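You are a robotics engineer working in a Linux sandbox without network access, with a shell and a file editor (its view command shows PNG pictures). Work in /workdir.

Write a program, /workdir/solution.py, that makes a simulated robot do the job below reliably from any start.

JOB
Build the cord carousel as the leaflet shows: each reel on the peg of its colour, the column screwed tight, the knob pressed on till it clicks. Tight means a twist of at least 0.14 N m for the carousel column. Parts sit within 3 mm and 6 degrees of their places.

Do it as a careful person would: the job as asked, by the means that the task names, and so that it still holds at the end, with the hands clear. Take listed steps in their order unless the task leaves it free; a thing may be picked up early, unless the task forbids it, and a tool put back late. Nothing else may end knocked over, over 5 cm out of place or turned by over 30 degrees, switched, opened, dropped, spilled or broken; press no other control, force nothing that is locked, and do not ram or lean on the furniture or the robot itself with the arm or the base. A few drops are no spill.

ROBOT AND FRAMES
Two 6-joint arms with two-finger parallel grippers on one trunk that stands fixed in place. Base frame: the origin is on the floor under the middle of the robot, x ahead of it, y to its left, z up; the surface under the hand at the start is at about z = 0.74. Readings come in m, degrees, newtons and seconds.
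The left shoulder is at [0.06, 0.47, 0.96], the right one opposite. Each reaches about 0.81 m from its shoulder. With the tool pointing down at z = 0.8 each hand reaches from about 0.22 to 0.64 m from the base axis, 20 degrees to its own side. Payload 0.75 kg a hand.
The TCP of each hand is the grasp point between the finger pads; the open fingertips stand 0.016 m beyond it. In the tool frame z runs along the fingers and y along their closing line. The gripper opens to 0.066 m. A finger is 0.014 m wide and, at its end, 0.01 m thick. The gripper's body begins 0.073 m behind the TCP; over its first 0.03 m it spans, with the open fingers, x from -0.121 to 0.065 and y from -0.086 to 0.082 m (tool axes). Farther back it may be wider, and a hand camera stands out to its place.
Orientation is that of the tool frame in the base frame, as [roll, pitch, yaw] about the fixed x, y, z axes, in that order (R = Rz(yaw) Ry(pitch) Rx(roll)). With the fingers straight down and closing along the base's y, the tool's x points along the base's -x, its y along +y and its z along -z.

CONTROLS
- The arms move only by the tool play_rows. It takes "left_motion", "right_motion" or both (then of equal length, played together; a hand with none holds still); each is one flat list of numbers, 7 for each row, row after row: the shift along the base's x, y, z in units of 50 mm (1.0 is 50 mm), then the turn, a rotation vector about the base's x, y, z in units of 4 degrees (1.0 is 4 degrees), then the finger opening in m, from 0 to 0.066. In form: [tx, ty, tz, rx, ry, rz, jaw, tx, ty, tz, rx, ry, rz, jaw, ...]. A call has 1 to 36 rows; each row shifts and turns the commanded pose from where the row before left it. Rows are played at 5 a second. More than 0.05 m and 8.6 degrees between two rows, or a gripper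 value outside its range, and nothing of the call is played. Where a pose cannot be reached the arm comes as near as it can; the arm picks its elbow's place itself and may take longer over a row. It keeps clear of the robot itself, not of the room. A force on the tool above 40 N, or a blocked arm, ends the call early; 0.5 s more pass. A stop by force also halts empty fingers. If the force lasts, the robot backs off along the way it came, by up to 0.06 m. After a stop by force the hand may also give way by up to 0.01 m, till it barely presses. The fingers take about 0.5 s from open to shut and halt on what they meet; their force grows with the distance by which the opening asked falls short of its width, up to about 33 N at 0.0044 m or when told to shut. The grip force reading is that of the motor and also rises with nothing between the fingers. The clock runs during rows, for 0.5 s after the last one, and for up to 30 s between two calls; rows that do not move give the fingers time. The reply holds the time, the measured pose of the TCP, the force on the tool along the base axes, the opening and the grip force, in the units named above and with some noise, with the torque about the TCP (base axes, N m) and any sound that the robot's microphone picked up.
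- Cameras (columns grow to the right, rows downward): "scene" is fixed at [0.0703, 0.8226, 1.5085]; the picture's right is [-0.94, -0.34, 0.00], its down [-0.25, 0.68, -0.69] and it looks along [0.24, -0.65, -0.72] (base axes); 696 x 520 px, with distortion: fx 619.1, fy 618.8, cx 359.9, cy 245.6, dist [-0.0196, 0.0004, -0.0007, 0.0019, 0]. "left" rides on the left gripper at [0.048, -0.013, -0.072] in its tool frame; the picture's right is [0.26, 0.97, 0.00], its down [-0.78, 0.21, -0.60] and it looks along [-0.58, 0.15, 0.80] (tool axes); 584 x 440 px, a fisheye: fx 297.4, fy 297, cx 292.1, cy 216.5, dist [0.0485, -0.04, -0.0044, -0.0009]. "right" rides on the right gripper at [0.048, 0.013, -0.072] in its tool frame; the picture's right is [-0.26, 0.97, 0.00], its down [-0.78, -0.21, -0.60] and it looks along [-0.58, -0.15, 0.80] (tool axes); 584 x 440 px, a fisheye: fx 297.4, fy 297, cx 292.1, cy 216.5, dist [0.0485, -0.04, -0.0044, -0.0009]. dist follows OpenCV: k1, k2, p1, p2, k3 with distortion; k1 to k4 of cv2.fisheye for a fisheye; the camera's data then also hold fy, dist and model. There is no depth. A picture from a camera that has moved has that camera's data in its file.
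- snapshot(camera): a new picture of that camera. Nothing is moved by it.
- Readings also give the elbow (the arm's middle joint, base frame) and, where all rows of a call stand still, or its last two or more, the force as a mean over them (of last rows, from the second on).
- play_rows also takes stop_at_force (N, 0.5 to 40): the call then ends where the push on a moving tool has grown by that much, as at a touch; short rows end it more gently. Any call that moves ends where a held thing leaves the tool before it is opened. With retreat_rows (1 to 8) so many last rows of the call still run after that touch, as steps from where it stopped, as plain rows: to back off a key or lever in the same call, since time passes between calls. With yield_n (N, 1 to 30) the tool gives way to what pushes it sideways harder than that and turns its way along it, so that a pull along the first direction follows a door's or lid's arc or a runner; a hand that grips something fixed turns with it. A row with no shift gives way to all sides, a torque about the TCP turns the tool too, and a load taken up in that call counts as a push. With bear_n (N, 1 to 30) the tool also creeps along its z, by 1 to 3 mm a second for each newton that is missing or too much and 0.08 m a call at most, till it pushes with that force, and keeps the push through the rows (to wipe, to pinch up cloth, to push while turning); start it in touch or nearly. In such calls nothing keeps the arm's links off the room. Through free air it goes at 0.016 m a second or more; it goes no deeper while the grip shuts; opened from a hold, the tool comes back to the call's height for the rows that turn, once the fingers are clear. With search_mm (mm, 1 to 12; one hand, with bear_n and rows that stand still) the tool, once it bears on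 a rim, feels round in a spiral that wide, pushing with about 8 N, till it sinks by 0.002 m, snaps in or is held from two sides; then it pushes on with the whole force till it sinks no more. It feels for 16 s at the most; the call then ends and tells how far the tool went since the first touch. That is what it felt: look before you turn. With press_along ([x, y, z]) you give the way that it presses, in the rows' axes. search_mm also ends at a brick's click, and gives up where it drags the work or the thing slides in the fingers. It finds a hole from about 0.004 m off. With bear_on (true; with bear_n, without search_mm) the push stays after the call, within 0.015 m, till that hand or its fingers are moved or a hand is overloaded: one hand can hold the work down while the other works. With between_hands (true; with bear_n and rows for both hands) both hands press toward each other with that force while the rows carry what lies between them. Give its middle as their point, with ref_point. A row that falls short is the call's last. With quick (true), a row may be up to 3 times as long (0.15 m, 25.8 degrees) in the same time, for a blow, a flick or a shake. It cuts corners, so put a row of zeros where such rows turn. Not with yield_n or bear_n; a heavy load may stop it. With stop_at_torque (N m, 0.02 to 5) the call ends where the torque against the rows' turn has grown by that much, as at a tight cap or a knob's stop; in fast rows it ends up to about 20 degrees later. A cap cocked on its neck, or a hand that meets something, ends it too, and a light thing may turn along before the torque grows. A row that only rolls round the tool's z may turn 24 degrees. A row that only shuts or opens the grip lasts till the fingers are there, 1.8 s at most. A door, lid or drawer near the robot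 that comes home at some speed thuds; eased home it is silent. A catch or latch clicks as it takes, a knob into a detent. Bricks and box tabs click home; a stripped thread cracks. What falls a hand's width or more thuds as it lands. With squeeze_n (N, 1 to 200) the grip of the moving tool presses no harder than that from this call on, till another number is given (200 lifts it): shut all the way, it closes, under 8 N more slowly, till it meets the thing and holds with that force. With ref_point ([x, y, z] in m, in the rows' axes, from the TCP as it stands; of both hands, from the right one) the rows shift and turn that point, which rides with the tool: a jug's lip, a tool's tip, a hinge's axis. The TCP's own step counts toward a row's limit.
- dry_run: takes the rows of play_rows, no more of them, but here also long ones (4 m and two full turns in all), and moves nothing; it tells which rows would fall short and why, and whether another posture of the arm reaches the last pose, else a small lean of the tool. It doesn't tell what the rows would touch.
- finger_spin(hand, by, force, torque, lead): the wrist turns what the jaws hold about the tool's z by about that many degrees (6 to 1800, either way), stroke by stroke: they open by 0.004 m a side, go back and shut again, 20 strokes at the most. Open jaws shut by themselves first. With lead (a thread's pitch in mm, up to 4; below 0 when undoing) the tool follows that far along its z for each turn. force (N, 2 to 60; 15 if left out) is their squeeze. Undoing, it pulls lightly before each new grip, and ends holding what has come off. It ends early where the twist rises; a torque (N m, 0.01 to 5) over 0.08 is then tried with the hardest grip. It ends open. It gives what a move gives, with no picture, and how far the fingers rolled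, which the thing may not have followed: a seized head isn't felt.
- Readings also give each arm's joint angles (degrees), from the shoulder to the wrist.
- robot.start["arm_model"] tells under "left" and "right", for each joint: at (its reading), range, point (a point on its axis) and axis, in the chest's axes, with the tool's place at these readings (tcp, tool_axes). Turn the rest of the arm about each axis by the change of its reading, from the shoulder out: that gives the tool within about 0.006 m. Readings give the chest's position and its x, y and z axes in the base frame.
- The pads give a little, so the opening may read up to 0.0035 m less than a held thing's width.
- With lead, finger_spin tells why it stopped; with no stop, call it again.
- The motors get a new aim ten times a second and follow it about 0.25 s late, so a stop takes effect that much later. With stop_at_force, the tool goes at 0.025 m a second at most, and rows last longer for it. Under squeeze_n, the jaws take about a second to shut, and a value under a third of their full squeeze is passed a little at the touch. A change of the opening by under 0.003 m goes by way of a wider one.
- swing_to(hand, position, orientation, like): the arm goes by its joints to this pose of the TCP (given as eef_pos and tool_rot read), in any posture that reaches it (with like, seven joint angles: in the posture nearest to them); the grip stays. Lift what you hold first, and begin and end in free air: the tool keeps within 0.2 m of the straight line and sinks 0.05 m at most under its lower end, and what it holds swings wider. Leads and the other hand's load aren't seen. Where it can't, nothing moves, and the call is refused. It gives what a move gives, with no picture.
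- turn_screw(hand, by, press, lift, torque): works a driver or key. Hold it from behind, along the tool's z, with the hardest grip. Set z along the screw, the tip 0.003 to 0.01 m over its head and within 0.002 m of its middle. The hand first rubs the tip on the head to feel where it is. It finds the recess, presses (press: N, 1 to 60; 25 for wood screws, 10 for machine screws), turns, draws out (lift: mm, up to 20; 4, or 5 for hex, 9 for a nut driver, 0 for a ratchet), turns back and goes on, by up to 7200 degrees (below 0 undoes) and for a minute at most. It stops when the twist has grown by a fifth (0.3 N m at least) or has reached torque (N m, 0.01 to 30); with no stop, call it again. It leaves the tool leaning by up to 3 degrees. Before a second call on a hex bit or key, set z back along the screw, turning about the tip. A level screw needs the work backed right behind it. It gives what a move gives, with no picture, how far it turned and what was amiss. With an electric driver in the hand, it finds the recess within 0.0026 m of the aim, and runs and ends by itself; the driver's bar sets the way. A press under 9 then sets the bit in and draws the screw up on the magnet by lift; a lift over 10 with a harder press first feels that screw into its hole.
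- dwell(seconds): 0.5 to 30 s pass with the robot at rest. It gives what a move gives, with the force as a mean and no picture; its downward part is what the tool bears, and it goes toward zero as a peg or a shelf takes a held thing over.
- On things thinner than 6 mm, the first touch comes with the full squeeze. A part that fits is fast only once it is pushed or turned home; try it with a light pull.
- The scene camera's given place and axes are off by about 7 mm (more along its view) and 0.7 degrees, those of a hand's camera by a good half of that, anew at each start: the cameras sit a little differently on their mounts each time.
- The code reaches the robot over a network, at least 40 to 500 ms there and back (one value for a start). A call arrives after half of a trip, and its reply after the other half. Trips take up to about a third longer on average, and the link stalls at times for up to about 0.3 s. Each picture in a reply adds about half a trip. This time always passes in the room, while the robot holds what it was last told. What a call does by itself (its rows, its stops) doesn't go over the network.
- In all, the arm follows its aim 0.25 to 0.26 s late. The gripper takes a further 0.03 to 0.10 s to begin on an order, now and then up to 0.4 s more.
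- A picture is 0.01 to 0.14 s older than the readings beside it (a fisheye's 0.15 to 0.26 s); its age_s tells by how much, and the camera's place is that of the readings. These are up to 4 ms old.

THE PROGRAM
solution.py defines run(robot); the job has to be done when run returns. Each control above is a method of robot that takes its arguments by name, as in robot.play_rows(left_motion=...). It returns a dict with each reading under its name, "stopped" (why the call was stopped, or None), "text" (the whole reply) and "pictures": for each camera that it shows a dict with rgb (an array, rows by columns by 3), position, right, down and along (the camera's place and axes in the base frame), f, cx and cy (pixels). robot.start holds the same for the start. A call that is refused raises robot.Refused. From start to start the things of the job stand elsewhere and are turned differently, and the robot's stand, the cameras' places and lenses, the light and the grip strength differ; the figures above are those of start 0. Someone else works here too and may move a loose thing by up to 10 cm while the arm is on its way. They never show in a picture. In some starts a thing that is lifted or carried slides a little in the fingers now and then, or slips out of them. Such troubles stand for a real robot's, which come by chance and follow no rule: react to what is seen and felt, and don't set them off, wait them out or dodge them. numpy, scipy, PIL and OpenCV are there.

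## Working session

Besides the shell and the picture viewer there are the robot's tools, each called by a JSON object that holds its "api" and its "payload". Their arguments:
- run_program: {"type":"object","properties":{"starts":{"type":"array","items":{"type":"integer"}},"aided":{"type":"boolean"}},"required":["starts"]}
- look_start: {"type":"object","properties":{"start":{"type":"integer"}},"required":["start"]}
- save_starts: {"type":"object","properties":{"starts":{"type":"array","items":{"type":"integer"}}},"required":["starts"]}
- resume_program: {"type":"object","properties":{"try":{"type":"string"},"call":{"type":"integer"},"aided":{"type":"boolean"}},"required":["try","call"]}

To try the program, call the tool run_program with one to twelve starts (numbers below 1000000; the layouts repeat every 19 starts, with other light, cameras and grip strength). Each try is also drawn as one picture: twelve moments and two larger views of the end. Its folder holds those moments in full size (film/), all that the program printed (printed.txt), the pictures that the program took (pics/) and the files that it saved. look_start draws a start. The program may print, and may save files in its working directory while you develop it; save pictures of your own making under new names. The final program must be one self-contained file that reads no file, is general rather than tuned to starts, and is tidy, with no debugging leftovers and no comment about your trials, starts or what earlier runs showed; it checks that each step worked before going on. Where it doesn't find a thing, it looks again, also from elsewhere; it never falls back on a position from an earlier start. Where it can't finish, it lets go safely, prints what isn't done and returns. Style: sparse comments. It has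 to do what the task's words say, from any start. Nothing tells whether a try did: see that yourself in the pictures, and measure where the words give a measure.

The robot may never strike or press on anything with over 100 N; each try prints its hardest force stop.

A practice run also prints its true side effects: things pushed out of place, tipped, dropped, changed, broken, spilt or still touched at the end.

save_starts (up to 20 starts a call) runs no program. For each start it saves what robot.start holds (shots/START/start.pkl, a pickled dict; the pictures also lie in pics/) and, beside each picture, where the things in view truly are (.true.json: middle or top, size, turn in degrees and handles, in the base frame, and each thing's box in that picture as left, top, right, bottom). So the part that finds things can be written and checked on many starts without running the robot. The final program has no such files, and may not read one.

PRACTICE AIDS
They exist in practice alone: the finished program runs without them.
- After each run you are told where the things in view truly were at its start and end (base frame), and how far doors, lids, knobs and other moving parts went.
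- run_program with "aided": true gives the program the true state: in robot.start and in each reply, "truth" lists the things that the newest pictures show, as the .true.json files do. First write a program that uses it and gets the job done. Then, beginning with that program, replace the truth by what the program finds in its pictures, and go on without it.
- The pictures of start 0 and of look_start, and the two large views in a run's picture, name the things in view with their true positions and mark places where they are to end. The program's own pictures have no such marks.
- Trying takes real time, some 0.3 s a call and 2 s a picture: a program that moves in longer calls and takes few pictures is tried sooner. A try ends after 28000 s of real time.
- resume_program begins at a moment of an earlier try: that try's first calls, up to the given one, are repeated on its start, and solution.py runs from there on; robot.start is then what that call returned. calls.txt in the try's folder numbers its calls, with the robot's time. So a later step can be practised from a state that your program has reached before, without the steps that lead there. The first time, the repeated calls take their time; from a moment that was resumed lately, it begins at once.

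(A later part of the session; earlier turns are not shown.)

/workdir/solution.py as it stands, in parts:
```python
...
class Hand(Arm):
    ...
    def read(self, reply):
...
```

```bash
cd /workdir && head -380 src/f_job.py
```

```text
# ---------------------------------------------------------------- the job

STEPS = ([("ring", None), ("large", None)] + [("reel", colour) for colour in TIERS["large"]]
         + [("column", None), ("screw", None), ("small", None)] + [("reel", colour) for colour in TIERS["small"]]
         + [("knob", None)])
# Over the table: where a part's underside meets its shaft, and where it comes to sit.
SEATS = {"ring": (0.0693, 0.022), "large": (0.0693, 0.032), "column": (0.0693, 0.062), "small": (0.1505, 0.113),
         "knob": (0.1505, 0.138)}
SCREWED = 0.057
TWO_ENDED = ("reel", "ring")
# First guesses for a held part: the scale of the search, how far it slid down and how far it tipped.
SLIDES = ((1, 0, 0), (3, 0, 0), (3, 0.009, 0), (3, 0.018, 0), (3, 0, 14), (3, 0, -14), (3, -0.012, 0),
          (3, 0, 28), (3, 0, -28))


def in_hand(hand, part, scale):
    """The spread of a part between the fingers."""
    x, y, z = hand.R.T
    lever = (part.p - hand.p) * 1000
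    shifts = [np.r_[way, 0, 0, 0] for way in (x, 0.4 * y, z)]
    turns = [1.5 * y, 0.5 * np.cross(y, part.R[:, 2])] + [part.R[:, 2]] * (part.kind in TIERS)
    return scale * np.array(shifts + [np.r_[np.radians(np.cross(way, lever)), way] for way in turns]).T


class Job:
    def __init__(self, robot):
        self.robot = robot
        self.hands = [Hand(robot, "left"), Hand(robot, "right")]
        self.parts, self.wall, self.steps = [], 1.0, list(STEPS)
        self.active = self.top = self.ground = None

    def the(self, kind, colour=None):
        return next(part for part in self.parts if (part.kind, part.colour) == (kind, colour))

    def others(self, *parts):
        return [other for other in self.parts if other not in parts and (other.fitted or not other.lost)]

    # ------------------------------------------------------------ moving

    def way(self, hand, goal):
        balls = tool_balls(max(hand.jaw, hand.opening))
        if hand.held:
            load = part_balls(hand.held)
            balls = np.vstack([balls, np.c_[hand.hold[0] + load[:, :3] @ hand.hold[1].T, load[:, 3]]])
        return route(hand, goal, Room(self.others(hand.held), self.wall), balls, 0.03 if hand.held else 0.04)

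    def park(self, hand):
        p = np.array(PARK[hand.side])
        hand.follow(self.way(hand, (p, tool(hand.heading(p), 0))))
        self.active = None

    def travel(self, hand, goal, rest=2):
        """Takes a hand to a pose with the other one parked. An empty hand that finds no way starts from its park."""
        if self.active not in (None, hand):
            self.park(self.active)
        try:
            way = self.way(hand, goal)
        except Setback:
            if hand.held:
                raise
            self.park(hand)
            way = self.way(hand, goal)
        self.active = hand
        hand.follow(way, rest=rest)

    # ------------------------------------------------------------ looking

    def look(self, hand):
        return View(hand, hand.listen(self.robot.snapshot(camera=hand.side))["pictures"][hand.side])

    def survey(self):
        """Looks the table over with both hands, and again from other places if that was not enough."""
        for hand in self.hands:
            hand.resync()
        self.park(self.hands[0])
        for shift in (0, 1, -1):
            views = []
            for hand in self.hands[::-1]:
                self.active = hand
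                for *p, beyond, tilt in SURVEY[hand.side]:
                    p = p + shift * np.array([0.015, 0.025, 0])
                    with suppress(Setback):
                        hand.move(p, tool(hand.heading(p) + beyond + 12 * shift, tilt), arc=True, rest=2)
                    views.append(self.look(hand))
                self.park(hand)
            try:
                self.parts = read_scene(views, self.hands)
                break
            except Trouble:
                if shift == -1:
                    raise
        self.top = self.the("foot")
        self.top.fitted = True
        self.wall = max(part.p[0] + part.radius for part in self.parts) + 0.025
        self.ground = cv2.convexHull(np.float32([(part.p + part.radius * rz(a)[:, 0])[:2]
                                                 for part in self.parts for a in range(0, 360, 20)]))
        note("survey", self)

    def sight(self, view, part, mm, degrees, least=0.3):
        """Fits a part to a picture and tells whether it shows there."""
        was, scene = (part.p, part.R), self.others()
        for again in (False, True):
            seek([view], part, scene, sliding(part, mm, degrees))
            adjust([view], [part], scene, [sliding(part, mm, degrees)])
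            R = part.R
            if part is self.top and not again:
                spin([view], part, scene, 0.06)
            if np.allclose(part.R, R):
                break
        shows = match([view], part, scene)[0] >= least
        note("sight", self, view, part, was, match([view], part, scene))
        if not shows:
            part.p, part.R = was
        self.align()
        return shows

    def align(self):
        for part in self.parts:
            if part.fitted:
                part.p = np.r_[self.top.p[:2], part.p[2]]

    def confirm(self, view, part, mm=2, degrees=3):
        if not self.sight(view, part, mm, degrees):
            part.lost = True
            raise Setback(f"the {part} is not where it should be")

    def review(self, view, near):
        """Checks the loose parts round a place that a picture shows well. Tells whether they are all there."""
        gone = []
        for part in self.others():
            if not part.fitted and norm((part.p - near)[:2]) < 0.15 + part.radius:
                merit, count = match([view], part, self.others())
                if count > 70 and merit < 0.25 and not self.sight(view, part, 3, 4, 0.28):
                    gone.append(part)
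        for part in gone:
            part.lost = True
        return not gone

    def inspect(self, view, hand):
        """Measures how the held part sits in the fingers, where it may have slid down or tipped."""
        part = hand.held
        p, R = part.p, part.R
        fits = [(0.32, p, R)]
        for scale, slid, tipped in SLIDES:
            if len(fits) > 2 and max(fit[0] for fit in fits) > 0.6:
                break
            T = turn(tipped * hand.R[:, 1])
            part.p, part.R = hand.p + T @ (p - hand.p) - slid * UP, T @ R
            seek([view], part, self.parts, in_hand(hand, part, 1.5 * scale))
            adjust([view], [part], self.parts, [in_hand(hand, part, scale)])
            doubt = 0.02 * scale + 0.04 * bool(slid or tipped)
            fits.append((match([view], part, self.parts)[0] - doubt, part.p, part.R))
        _, part.p, part.R = max(fits, key=lambda fit: fit[0])
        note("inspect", self, view, part, (p, R), tuple(f[0] for f in fits))
        hand.take(part)

    def posts(self, point, count):
        """Hands and clear poses, well apart, from which a camera has a good sight of a point."""
        room, balls, options, chosen = Room(self.others(), self.wall), tool_balls(OPEN), [], []
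        for hand, beyond, tilt in product(self.hands, range(-90, 91, 30), (-20, 0, 20, 35)):
            (place, axes), R = hand.lens(), tool(hand.heading(point) + beyond, tilt)
            eye = point - 0.21 * R @ axes @ [0, -0.3, 1]
            p = eye - R @ place
            p[2] = max(p[2], TABLE + 0.14)
            if hand.slack(p, R) > 3 and hand.berth(p, R, BODY) > 0 and room.gap(hand, p, R, balls) > 0.03:
                options.append((awkwardness(hand, p, R) + 4 * (hand is not self.active), eye, hand, (p, R)))
        for option in sorted(options, key=lambda option: option[0]):
            if all(norm(option[1] - other[1]) > 0.08 for other in chosen):
                chosen.append(option)
        return [option[2:] for option in chosen[:count]]

    def tour(self, posts):
        views = []
        for hand, pose in sorted(posts, key=lambda post: post[0] is not self.active):
            hand.jaw = OPEN
            with suppress(Setback):
                self.travel(hand, pose)
            views.append(self.look(hand))
            if not self.top.lost and match(views[-1:], self.top, self.others())[1] > 250:
                self.sight(views[-1], self.top, 2, 3)
        return views

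    def locate(self, part, views):
        """The part as these pictures and, if it does not just stand on the table, some closer ones show it."""
        scene = [other for other in self.others() if not (part.fitted and other.fitted)]
        found = proposals(views, part.placed([0, 0, part.p[2] if part.fitted else TABLE]), scene, 3)
        note("find", str(part), [(round(float(g), 2), f.p * 1000) for g, f in found])
        if found and found[0][0] > (0.35 if part.fitted else 0.55):
            return found[0][1]
        if part.fitted:
            return None
        cells = np.array([xy for xy in GRID[::3, ::3].reshape(-1, 2)
                          if xy[0] < self.wall + 0.05 and cv2.pointPolygonTest(self.ground, xy, True) > -0.12])
        merit, guess = max(found + hunt(views, part, scene, cells, part.p, 0.08), key=lambda f: f[0])
        note("hunt", merit, guess.middle() * 1000, guess.lean())
        if merit < 0.25:
            return None
        views[:] = self.tour(self.posts(guess.middle(), 3)) or views
        merit, guess = hunt(views, part, scene, cells, guess.middle(), 0.012)[0]
        note("close", merit, guess.middle() * 1000, guess.lean())
        if part.kind in TWO_ENDED and guess.lean() > 90:
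            guess.flip()
        on_table = max(beneath(guess.p, scene), guess.p[2] - 0.01) < TABLE + 0.001
        if on_table and guess.lean() < (3 if part.kind in TIERS else 9):
            guess = guess.placed([*guess.middle()[:2], TABLE])
        return guess if merit > 0.38 else None

    def find(self, part):
        """Looks for a lost part round its last known place, and then ever farther off."""
        last = np.r_[part.p[:2], beneath(part.p, self.others())]
        places = [np.r_[xy, TABLE] for xy in GRID[30::100, ::100].reshape(-1, 2)
                  if cv2.pointPolygonTest(self.ground, xy, True) > -0.06]
        for place in [last] + sorted(places, key=lambda p: norm(p - last)):
            views = self.tour(self.posts(place, 3 if place is last else 2))
            found = views and self.locate(part, views)
            if found:
                part.p, part.R, part.astray, part.lost = found.p, found.R, found.astray, False
                self.align()
                adjust(views, [part], self.others(), [sliding(part, 3, 3)])
                for view in views:
                    self.review(view, part.p)
                note("found", self, view, part, (last, part.R), part.lean(), part.astray)
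                return
        raise Trouble(f"the {part} is not to be found")

    # ------------------------------------------------------------ planning

    def seat(self, part):
        """Where a part comes to sit, and how far above that it meets its shaft or peg."""
        if part.kind == "reel":
            return self.top.peg(self.top.pegs.index(part.colour)) + PLATE * UP, SHAPE["peg"][-1, 1] - PLATE
        entry, height = SEATS[part.kind]
        return np.r_[self.top.p[:2], TABLE + height], entry - height

    def threaded(self, part, least=0.002):
        at, depth = self.seat(part)
        return norm((part.p - at)[:2]) < 0.006 and -0.007 < part.p[2] - at[2] < depth - least

    def seated(self, part):
        return (part.kind != "knob" and self.threaded(part) and part.lean() < 8
                and part.p[2] < self.seat(part)[0][2] + 0.007)

    def ways(self, part, scene, spare=WIDE, rise=0.05):
        return {hand: stances(hand, part, scene, self.wall, spare, rise) for hand in self.hands}

    def cramped(self, p):
        """Whether a place is in the narrow strip between the robot and the carousel."""
        return p[0] < min(0.28, self.top.p[0]) and abs(p[1] - self.top.p[1]) < 0.11

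    def spots(self, part, scene):
        """Places on the table for a part, with a cost for crowding and the parts that are in the way."""
        for x, y in GRID[::12, ::12].reshape(-1, 2):
            if cv2.pointPolygonTest(self.ground, (x, y), True) < part.radius - 0.005 or self.cramped((x, y)):
                continue
            p = np.array([x, y, TABLE])
            gaps = [norm((other.middle() - p)[:2]) - part.radius - other.radius - 0.02 * (other.kind == "foot")
                    for other in scene]
            blocking = [other for other, gap in zip(scene, gaps) if gap < 0.012]
            if not any(other.fitted or other.radius >= part.radius / 2 for other in blocking):
                yield 4 * len(blocking) + sum(max(0, 1 - gap / 0.05) ** 2 for gap in gaps if gap >= 0.012), p, blocking

    def detour(self, part, puts, coming):
        """The best place to set a part down, to be taken on from there when the coming parts are in place too."""
        takes, scene, found = self.ways(part, self.others()), self.others(part) + coming, []
        if not any(takes.values()):
            return None
        guesses = [(cost + least_cost(p, takes) + least_cost(p, puts), cost, p, blocking)
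                   for cost, p, blocking in self.spots(part, scene) if part.astray or norm(p - part.p) > 0.015]
        for guess, cost, p, blocking in sorted(guesses, key=lambda g: g[0])[:40]:
            if guess > min((f[0] for f in found), default=1e3) - 0.2 * len(found):
                break
            there = part.placed(p)
            ways = self.ways(there, [other for other in scene if other not in blocking] + [there])
            first, second = pairing(takes, ways), pairing(ways, puts)
            if first and second:
                found.append((cost + first[0] + second[0], there, blocking, first))
        return min(found, key=lambda f: f[0], default=None)

    def onward(self, part):
        """A rough stand-in for the stances at the carousel, for a part whose turn comes later."""
        there = np.r_[self.top.p[:2], TABLE + 0.1]
        return {hand: {tilt: (min(least_cost(there, {hand: {tilt: ((tilt / 20) ** 2, 0)}}) / 2, 8), 0)
                       for tilt in TILTS} for hand in self.hands}

    def effort(self, part, scene):
        return min((cost for ways in self.ways(part, scene).values() for cost, _ in ways.values()), default=np.inf)

    def set_aside(self, part, coming):
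        way = self.detour(part, self.onward(part), coming)
        if way:
            self.relay(part, way)
        else:
            self.unblock(part, coming)

    def grab(self, part, scene):
        """The cheapest way to take a part that is astray just anyhow, as (cost, hand, pose, width)."""
        room, best = Room(scene, self.wall), (np.inf, None, None, None)
        for hand, (width, poses) in product(self.hands, grabs(part) if part.astray else ()):
            stance = best_stance(hand, part, poses, room, width + WIDE, 0.05)
            if stance and stance[0] < best[0]:
                best = stance[0], hand, stance[1], width
        return best

    def unblock(self, part, coming):
        """Moves away a neighbour that, alone or with others, keeps the hands from a part."""
        def effort(gone, *moved):
            scene = self.others(*gone) + list(moved)
            return min(self.effort(part, scene), 20 + self.grab(part, scene)[0])

        near = sorted((other for other in self.others(part) if not other.fitted), key=lambda o: norm(o.p - part.p))[:5]
        zone, now = Part("large", part.p), effort([])
        zone.fitted = True
        for group in [*combinations(near, 1), *combinations(near, 2), near]:
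            for zone.radius in (0.1, 0.2) if group and effort(group) < now else ():
                way = self.detour(group[0], self.onward(group[0]), coming + [zone])
                if way and effort(group, way[1]) < now:
                    return self.relay(group[0], way)
        raise Trouble(f"there is no way to move the {part}")

    def relay(self, part, way):
        _, there, blocking, (_, hand, tilt, take, put) = way
        note("relay", str(part), round(way[0], 1), there.p * 1000, [str(b) for b in blocking], hand, tilt)
        if blocking:
            there.fitted = True
            return self.set_aside(blocking[0], [there] + self.coming())
        self.pick(hand, part, take)
        self.set_down(hand, there, put[1])

    def rescue(self, part):
        """One move toward standing a part that is astray on the table again."""
        coming = self.coming()
        way = self.detour(part, self.onward(part), coming)
        if part.kind in TWO_ENDED and part.lean() > 60:
            part.flip()
            other = self.detour(part, self.onward(part), coming)
            if other and (not way or other[0] < way[0]):
                way = other
            else:
                part.flip()
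        if way:
            return self.relay(part, way)
        _, hand, pose, width = self.grab(part, self.others())
        if not hand:
            return self.unblock(part, coming)
        self.pick(hand, part, pose, width)
        self.lay(hand)

    def lay(self, hand):
        """Lays the held part on its side at an open place where it can be stood up."""
        part, scene = hand.held, self.others(hand.held)
        room, best = Room(scene, self.wall), (np.inf, None, None)
        spots = [(cost + 10 * abs(norm((p - hand.shoulder)[:2]) - 0.45) + 2 * norm(p - part.p), p)
                 for cost, p, blocking in self.spots(part, scene) if not blocking and norm((p - part.p)[:2]) > 0.05]
        for beyond, (_, p) in product((180, 140, -140, 0, 40, -40), sorted(spots, key=lambda spot: spot[0])[:40:2]):
            axis = rz(hand.heading(p) + beyond)[:, 0]
            there = part.placed(p + (part.radius - 0.001) * UP - part.height / 2 * axis,
                                swing(part.R[:, 2], axis) @ part.R)
            poses = [hand.carrying(there.p, turn(roll * axis) @ there.R @ hand.hold[1].T, axis)
                     for roll in range(0, 360, 10)]
            stance = best_stance(hand, there, poses, room, hand.width + WIDE, 0.05)
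            if stance:
                cost = min(self.effort(there, scene), 20 + stance[0])
                best = min(best, (cost, there, stance[1][1]), key=lambda option: option[0])
                if cost < 7:
                    break
        if not best[1]:
            raise Trouble(f"there is no room to put the {part} down")
        note("lay", str(part), hand, best[1].p * 1000, f"{beyond}/{best[0]:.0f}")
        self.set_down(hand, *best[1:])

    def coming(self):
        """The carousel as it will be when its next tier is full, at two turns."""
        kind = "small" if self.the("large").fitted and len(self.the("large").loaded) == 5 else "large"
        tiers = [Part(kind, np.r_[self.top.p[:2], TABLE + SEATS[kind][1]], rz(a)) for a in (0, 36)]
        for tier in tiers:
            tier.loaded, tier.fitted = set(range(5)), True
        return tiers
```

```bash
cd /workdir && tail -n +381 src/f_job.py; cat src/g_run.py; cat dev.py x4.py rep.sh
```

```text
    def make_room(self):
        """Moves away what the next tier would cover or shut in. Tells whether there was nothing to do."""
        coming = self.coming()
        for part in self.parts:
            far = norm((part.p - self.top.p)[:2])
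            if part.fitted or part.kind == coming[0].kind or far > 0.3:
                continue
            if (far < coming[0].radius + part.radius + 0.003
                    or self.effort(part, self.parts + coming) > self.effort(part, self.parts) + 4):
                self.set_aside(part, coming)
                return False
            way = self.cramped(part.p) and self.detour(part, self.onward(part), coming)
            if way:
                self.relay(part, way)
                return False
        return True

    # ------------------------------------------------------------ handling

    def clasp(self, hand, part, pose):
        hand.settle(*pose, np.zeros(3), 0.0015, 2)
        hand.grip(0)
        note("shut", hand, hand.opening * 1000)
        if not hand.width - 0.008 < hand.opening < hand.width + 0.003:
            part.lost = True
            hand.grip(hand.width + WIDE)
            raise Setback(f"the grip on the {part} failed")
        hand.take(part)

    def pick(self, hand, part, pose, width=None):
        hand.width = width or GRIPS[part.kind][0]
        shift, R, axis = (pose[0] - part.p) @ part.R, part.R.T @ pose[1], part.R[:, 2]

        def stance():
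            return part.p + part.R @ shift, part.R @ R

        hand.jaw = min(hand.width + WIDE, OPEN)
        self.travel(hand, backed(part.kind, *pose))
        view = self.look(hand)
        self.confirm(view, part, 2, 2)
        if not self.review(view, part.p):
            raise Setback(f"something near the {part} has been moved")
        if part.R[:, 2] @ axis < 0.99:
            raise Setback(f"the {part} lies differently than it seemed")
        hand.move(*stance(), step=0.02, rest=2)
        self.confirm(self.look(hand), part, 1, 1)
        note("grasp", hand, (hand.p - stance()[0]) * 1000)
        self.clasp(hand, part, stance())
        hand.move(hand.p + (0.035 if part.astray else 0.02) * UP, step=0.015, rest=2)
        self.inspect(self.look(hand), hand)

    def let_go(self, hand, level):
        """Leaves the held part where it is, on a level, and draws back for a look at it."""
        part, hand.held = hand.held, None
        hand.grip(hand.width + LOOSE)
        part.astray = part.lean() > 45
        if not part.astray:
            part.p, part.R = np.r_[part.p[:2], level], rz(bearing(part.R[:, 0]))
        hand.move(*backed(part.kind, hand.p, hand.R), step=0.015, rest=2)
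        return self.look(hand)

    def set_down(self, hand, there, R):
        part = hand.held
        self.travel(hand, hand.carrying(there.p + 0.015 * UP, R, there.R[:, 2]))
        self.inspect(self.look(hand), hand)
        hand.move(*hand.carrying(there.p + 0.006 * UP, R, there.R[:, 2]), step=0.008)
        for z in (0.0015, 0.004, 0.007):
            hand.move(*hand.carrying(there.p - z * UP, R, there.R[:, 2]), step=0.008, free=False, rest=1)
            note("set", hand, (part.p - there.p) * 1000)
            if part.p[2] - there.p[2] < 0.0015:
                break
        else:
            hand.resync()
        self.confirm(self.let_go(hand, TABLE), part, 1.5, 2)

    def room_at(self, part, at):
        return Room(self.others(part), self.wall, at[2] + GRIPS[part.kind][1] - 0.0005)

    def above(self, hand, R, z, aside=0.0):
        """The pose that has the held part over its shaft or peg, provided that its hold still allows it home."""
        part = hand.held
        at, depth = self.seat(part)
        for pose in (hand.carrying(at, R), hand.carrying(at + (depth + 0.01) * UP, R)):
            if hand.slack(*pose) < -4 or self.room_at(part, at).gap(hand, *pose, tool_balls(hand.opening)) < 0:
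                raise Setback(f"the {part} has shifted too far in the fingers")
        return hand.carrying(at + (depth + z) * UP + aside * R[:, 1], R)

    def aim(self, hand, R):
        """Brings the held part just over its shaft or peg, after a look past it if it is small enough."""
        if hand.held.kind not in TIERS:
            sides = [self.above(hand, R, 0.025, 0.025 * side) for side in (hand.sign, -hand.sign)]
            self.travel(hand, max(sides, key=lambda pose: hand.slack(*pose) > -1 and hand.berth(*pose, BODY) > 0))
            view = self.look(hand)
            self.inspect(view, hand)
            self.confirm(view, self.top)
        self.travel(hand, self.above(hand, R, 0.018), 0)
        hand.move(*self.above(hand, R, 0.008), step=0.008, rest=2)
        self.inspect(self.look(hand), hand)
        note("over", hand, (hand.held.p - self.seat(hand.held)[0] - self.seat(hand.held)[1] * UP) * 1000)
        hand.settle(*self.above(hand, R, 0.004), hand.hold[0], 0.0007)
        note("settled", hand, (hand.held.p - self.seat(hand.held)[0] - self.seat(hand.held)[1] * UP) * 1000)

    def lower(self, hand, R):
        """Slides the held part home. Where it stalls, rights it and then feels round. Tells whether it got there."""
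        part = hand.held
        at, depth = self.seat(part)

        def sink(z):
            try:
                hand.move(*hand.carrying(at + z * UP, R), step=0.008, free=False, rest=1)
            except Setback:
                if not hand.held:
                    raise
            note("down", hand, (part.p - at) * 1000, round(z * 1000), hand.reply[hand.side + "_wrist_force"])
            return part.p[2] - at[2]

        height, floor, stalls = part.p[2] - at[2], -0.002, 0
        for _ in range(16):
            before, z = height, max(height - 0.01, floor)
            height = sink(z)
            floor = -0.005 if z == floor else floor
            if (before - height < 0.002 and height - z > 0.0065) or hand.push() > 22:
                stalls += 1
                if height < 0.0035 or stalls > (self.threaded(part) if part.kind == "reel" else 2):
                    break
                if stalls == 1:
                    self.inspect(self.look(hand), hand)
                else:
                    hand.feel(8)
                    note("felt", hand, (part.p - at) * 1000)
                height, floor = part.p[2] - at[2], -0.002
                if height < 0.003:
                    break
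            if height < 0.002 or hand.clicked:
                break
        if part.kind == "knob":
            for z in (-0.002, -0.005, -0.008):
                if not hand.clicked and z <= floor and height < 0.006:
                    height = sink(z)
            if not hand.clicked and height < 0.006:
                hand.feel(14)
                note("felt", hand, (part.p - at) * 1000)
            hand.resync(0.003)
            return hand.clicked or height < 0.004
        if abs(height) > 0.002:
            self.inspect(self.look(hand), hand)
        return part.p[2] - at[2] < 0.004

    def release(self, hand):
        """Lets go of a part that is down and tells whether it is home. A knob off its catch is gripped anew."""
        part, pose = hand.held, (hand.p, hand.R)
        view = self.let_go(hand, self.seat(part)[0][2])
        if part.kind != "knob":
            self.confirm(view, part, 1.5, 4)
        elif not hand.clicked:
            hand.move(*pose, step=0.015, rest=2)
            self.clasp(hand, part, pose)
        return not hand.held

    def insert(self, hand, R):
        """Threads the held part on. One that binds far down its shaft is not pulled off again."""
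        part, hand.clicked = hand.held, False
        for _ in range(3):
            self.aim(hand, R)
            for _ in range(3):
                if not self.lower(hand, R):
                    break
                if self.release(hand):
                    return
            if self.threaded(part, 0.008):
                break
            at, depth = self.seat(part)
            hand.move(hand.p + (at[2] + depth + 0.012 - part.p[2]) * UP, step=0.01, free=False)
        raise Setback(f"the {part} does not slide home")

    def put_back(self, hand):
        """Sets the held part down on the nearest free place."""
        part, scene = hand.held, self.others(hand.held)
        spots = [(cost + 10 * norm(p - part.p), p) for cost, p, blocking in self.spots(part, scene) if not blocking]
        for _, p in sorted(spots, key=lambda spot: spot[0]):
            poses = [hand.carrying(p, rz(a) @ hand.R) for a in range(0, 360, 12)]
            stance = best_stance(hand, part.placed(p), poses, self.room_at(part, p), hand.width + WIDE, 0.05)
            if stance:
                return self.set_down(hand, part.placed(p), stance[1][1])
        if part.kind in TIERS:
            raise Trouble(f"there is no room to put the {part} down")
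        self.lay(hand)

    def mount(self, part):
        """Makes a part one with the carousel."""
        part.fitted, part.astray = True, False
        part.p, part.R = self.seat(part)[0], rz(bearing(part.R[:, 0]))
        if part.kind in TIERS:
            part.axial, self.top.axial, self.top = self.top.axial, [], part
            return
        self.parts.remove(part)
        if part.kind == "reel":
            self.top.loaded.add(self.top.pegs.index(part.colour))
        else:
            self.top.axial.append((part.kind, part.p[2]))

    def fit(self, part):
        """One move toward fitting a part. Tells whether it is on."""
        if self.seated(part):
            return True
        at, depth = self.seat(part)
        puts = self.ways(part.placed(at), self.others(part), LOOSE, depth + 0.02)
        plan = pairing(self.ways(part, self.parts), puts)
        note("plan", str(part), plan and (round(float(plan[0]), 1), plan[1].side, plan[2]))
        if not plan or plan[0] > 10:
            way = self.detour(part, puts, [])
            if way and (not plan or way[0] + 4 < plan[0]):
                self.relay(part, way)
                return False
        if not plan:
            self.unblock(part, self.coming())
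            return False
        _, hand, _, take, put = plan
        if part.kind in TIERS:
            hand.jaw = OPEN
            self.travel(hand, (put[0] + (depth + 0.02) * UP, put[1]))
            self.confirm(self.look(hand), self.top)
        self.pick(hand, part, take)
        self.insert(hand, put[1])
        return True

    # ------------------------------------------------------------ the column

    def strokes(self, flange):
        """The hand, tilt and range of headings for the longest clear stroke round the column."""
        room, balls, options = Room(self.parts, self.wall, flange[2] - 0.016), tool_balls(0.048), []
        for hand in self.hands:
            for tilt in TILTS[:5]:
                clear = []
                for beyond in range(-140, 141, 10):
                    R = tool(hand.heading(flange) + beyond, tilt)
                    good = (min(hand.slack(flange + z * UP, R) for z in (0, 0.06)) > 0
                            and room.gap(hand, flange, R, balls) > 0.003)
                    clear = clear + [hand.heading(flange) + beyond] if good else []
                    options.append((min(len(clear), 8) + len(clear) / 100 - tilt / 10, hand, tilt, clear))
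        _, hand, tilt, clear = max(options, key=lambda option: option[0])
        if len(clear) < 6:
            raise Trouble("the column is out of reach")
        return hand, tilt, clear[-1], clear[0]

    def screw(self):
        """Runs the column down with a light grip till it resists, then tightens it with the full grip."""
        flange = np.r_[self.top.p[:2], TABLE + SCREWED + 0.053]
        hand, tilt, first, last = self.strokes(flange)
        note("strokes", hand, tilt, first - last)

        def heading():
            return (first + last) / 2 + wrap(bearing(hand.R[:, 1]) - 90 - (first + last) / 2)

        def swivel(start, end, **options):
            n = int(abs(end - start) / 7) + 1
            hand.follow([(flange, tool(a, tilt)) for a in np.linspace(start, end, n + 1)[1:]], **options)

        def tighten():
            rest, at, twists = hand.twist(), first, [0.0]
            note("shut", hand, hand.opening * 1000, (hand.p - flange) * 1000, rest)
            while at > first - 36 and (len(twists) < 3 or (max(twists[-2:]) > 0.17 and twists[-1] <= 0.4)):
                step = 1 if twists[-1] > 0.28 else 2
                swivel(at, at - step, free=False)
                at -= step
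                twists.append(hand.twist() - rest)
            note("twists", np.array(twists) * 100)
            return min(twists[-2:]) > 0.2 and twists[-1] > 0.28

        def run_down():
            hand.grip(0, squeeze_n=10)
            ends = np.linspace(heading(), last, int((heading() - last) / 48) + 2)
            for start, end in zip(ends, ends[1:]):
                try:
                    swivel(start, end, free=False, stop_at_torque=0.1)
                except Setback:
                    return
                finally:
                    note("ran", round(first - heading()), hand.twist(), (hand.p - flange) * 1000, hand.reply[hand.side + "_grasp_force"])
                if hand.twist() > 0.17 or norm((hand.p - flange)[:2]) > 0.003:
                    return

        hand.jaw = 0.048
        self.travel(hand, (flange + 0.065 * UP, tool(first, tilt)))
        turned = 0
        while turned < 2600:
            self.confirm(self.look(hand), self.top)
            flange[:2] = self.top.p[:2]
            hand.move(flange, tool(first, tilt), step=0.015)
            hand.settle(flange, tool(first, tilt), np.zeros(3), 0.0007, 2)
            hand.grip(0, squeeze_n=200)
            tight = tighten()
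            if not tight:
                run_down()
            hand.grip(0.048, squeeze_n=200)
            if tight:
                hand.move(flange + 0.06 * UP, step=0.015)
                hand.resync()
                self.top.axial[-1] = "column", TABLE + SCREWED
                return True
            turned += max(first - heading(), 40)
            swivel(heading(), first, rest=2)
        raise Trouble("the column does not get tight")

    # ------------------------------------------------------------ the whole

    def tidy(self, due):
        """One move toward empty hands and every part in its known place. Tells whether there was nothing to do."""
        for hand in self.hands:
            if due and hand.held is due and self.threaded(due):
                due.lost = True
                self.let_go(hand, due.p[2])
            elif hand.held:
                self.put_back(hand)
        while any(part.lost for part in self.parts):
            self.find(max((part for part in self.parts if part.lost), key=lambda part: part.radius))
        strays = [part for part in self.parts if part.astray and not (part is due and self.seated(part))]
        if strays:
            self.rescue(max(strays, key=lambda part: part.middle()[2]))
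        return not strays

    def persist(self, step, due=None):
        """Repeats a step until it reports that it is done."""
        for _ in range(25):
            try:
                if self.tidy(due) and step():
                    return
            except Setback as setback:
                note("setback", str(setback))
                if sum(hand.knocks for hand in self.hands) > 6:
                    raise Trouble(setback) from None
        raise Trouble("too many setbacks")

    def build(self):
        while self.steps:
            kind, colour = self.steps[0]
            if kind in ("large", "column"):
                self.persist(self.make_room)
            if kind == "screw":
                self.persist(self.screw)
            else:
                part = self.the(kind, colour)
                self.persist(lambda: self.fit(part), part)
                self.mount(part)
            self.steps.pop(0)

    def withdraw(self):
        """Sets down what is still held, or lowers it onto what is beneath, and takes the hands clear."""
        for hand in self.hands:
            with suppress(Trouble, Setback, self.robot.Refused):
                if hand.held:
                    self.put_back(hand)
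            with suppress(Setback, self.robot.Refused):
                if hand.held:
                    hand.move(np.r_[hand.p[:2], TABLE + 0.02], step=0.01, free=False, stop_at_force=15)
            with suppress(Trouble, Setback, self.robot.Refused):
                if hand.jaw == 0:
                    hand.held = None
                    hand.grip(hand.opening + LOOSE)
                if hand is self.active:
                    self.park(hand)


def run(robot):
    job = Job(robot)
    try:
        job.survey()
        job.build()
        print("The carousel is built: reels on their pegs, column tight, knob clicked.")
    except (Trouble, Setback, robot.Refused) as trouble:
        left = ("tightening the column" if kind == "screw" else str(Part(kind, UP, colour=colour))
                for kind, colour in job.steps)
        print(f"Stopped because {trouble}. Not done: {', '.join(left)}.")
    finally:
        job.withdraw()

import pickle, time, traceback
np.set_printoptions(precision=1,suppress=True,linewidth=200)
LOG=[]; OUT=open('notes.txt','w'); CALLS=[0,0.0,0]
class Spy:
    def __init__(s,r): s.r=r; s.start=r.start; s.Refused=r.Refused; LOG.append(('start',{},r.start))
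    def __getattr__(s,n):
        def f(**k):
            x=getattr(s.r,n)(**k); LOG.append((n,k,x)); CALLS[0]+=1; CALLS[1]=x.get('t',CALLS[1])
            if n=='snapshot':
                CALLS[2]+=1
                LOG[-1]=(n,k,dict(x,pictures={c:{**p,'rgb':cv2.imencode('.png',p['rgb'])[1]} for c,p in x['pictures'].items()}))
            elif n!='dry_run':
                t=x['text']; w=[l for l in t.split('\n') if any(a in l.lower() for a in ('sound','heard','click','thud','crack','out of reach'))]
                if x['stopped'] or w: note('!',n,x['stopped'],' | '.join(w)[:250])
            return x
        return f
def state(job): return dict(parts=[(p.kind,p.p,p.R,p.colour,list(p.pegs),set(p.loaded),p.fitted,list(p.axial)) for p in job.parts],top=job.parts.index(job.top),ground=job.ground,errors=[h.errors for h in job.hands],table=[h.table_colour for h in job.hands],wall=job.wall,steps=list(job.steps),flags=[(p.lost,p.astray) for p in job.parts])
def note(what,*a):
    if what=='survey': LOG.append(('state',state(a[0]),None)); a=[' '.join(f'{p.colour or p.kind}:{p.p[0]*1000:.0f},{p.p[1]*1000:.0f}' for p in a[0].parts)]
    elif a and isinstance(a[0],Job):
        job,view,part,was,*rest=a; LOG.append(('fit',dict(state(job),what=what,index=job.parts.index(part),was=was,pic=CALLS[2]),None))
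        R=view.hand.R if what=='inspect' else np.eye(3)
        a=[f'p{CALLS[2]}',part,R.T@(part.p-was[0])*1000,R.T@turn_of(part.R@was[1].T),*[tuple(round(float(x),2) for x in r) if isinstance(r,tuple) else r for r in rest]]
    print(CALLS[0],round(CALLS[1]),what,*[x.side if isinstance(x,Hand) else round(float(x),2) if isinstance(x,float) else x for x in a],file=OUT,flush=True)
def dump():
    e=LOG[0]; LOG[0]=(e[0],e[1],dict(e[2],pictures={c:{**p,'rgb':cv2.imencode('.png',p['rgb'])[1]} for c,p in (e[2].get('pictures') or {}).items()}))
    pickle.dump(LOG,open('log.pkl','wb'))
def restore(job,run,call=1e9):
    n=0
    for e in pickle.load(open(f'/workdir/runs/{run}/log.pkl','rb')):
        if e[0] in('fit','state'): S=e[1]
        elif e[0]!='start':
            n+=1
            if n>call: break
    job.parts=[]
    for kind,p,R,colour,pegs,loaded,fitted,axial in S['parts']:
        q=Part(kind,p,R,colour); q.pegs,q.loaded,q.fitted,q.axial=pegs,loaded,fitted,axial; job.parts.append(q)
    job.steps=S.get('steps',job.steps)
    for q,f in zip(job.parts,S.get('flags',[])): q.lost,q.astray=f
    job.wall,job.top,job.ground=S['wall'],job.parts[S['top']],S['ground']
    for h,e,t in zip(job.hands,S['errors'],S['table']): h.errors=e; h.table_colour=t; h.read(h.reply); h.aim=h.forward(h.q-h.lags(h.q).mean(0))
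def brief(r,side): return {a.replace(side+'_',''):b for a,b in r.items() if a not in('text','pictures','truth') and not a.startswith(('right' if side=='left' else 'left','chest')) and 'elbow' not in a}
def extra(r): return ' | '.join(l for l in r['text'].split('\n') if not l.startswith(('left','right','chest','t:')))
def true(robot,hand,name): return [(t['centre'],t['yaw'],t['foot_top_z']) for t in robot.snapshot(camera=hand.side)['truth'] if name in t['name']]
def run(robot):
    robot=Spy(robot); job=Job(robot)
    try: job.survey(); job.build(); print('done')
    except Trouble as e: print('TROUBLE',e)
    except Exception: print(traceback.format_exc()[-600:])
    finally: job.withdraw(); dump()
cd /workdir; date; n=${1:-$(ls runs | tail -1 | cut -c1-3)}
for d in runs/$n*; do echo == $d $(tail -1 $d/printed.txt | cut -c1-100); grep -E " (!|setback|felt|drop|found|lay${2}) " $d/notes.txt | grep -v -E 'heard: snap|thud' | sed 's/; the commanded pose.*//; s/found p\([0-9]*\) \([a-z ]*\)\[\([^]]*\)\] \[[^]]*\]/found p\1 \2[\3]/; s/setback the //; s/ is not where it should be/ GONE/; s/ slipped out of the fingers/ SLIP/' | cut -c1-130; grep twists $d/notes.txt | tail -1; done
```

```bash
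cd /workdir && cat src/*.py dev.py x4.py > solution.py && python -c "compile(open('solution.py').read(),'s','exec')"
```

```text
(no output)
```

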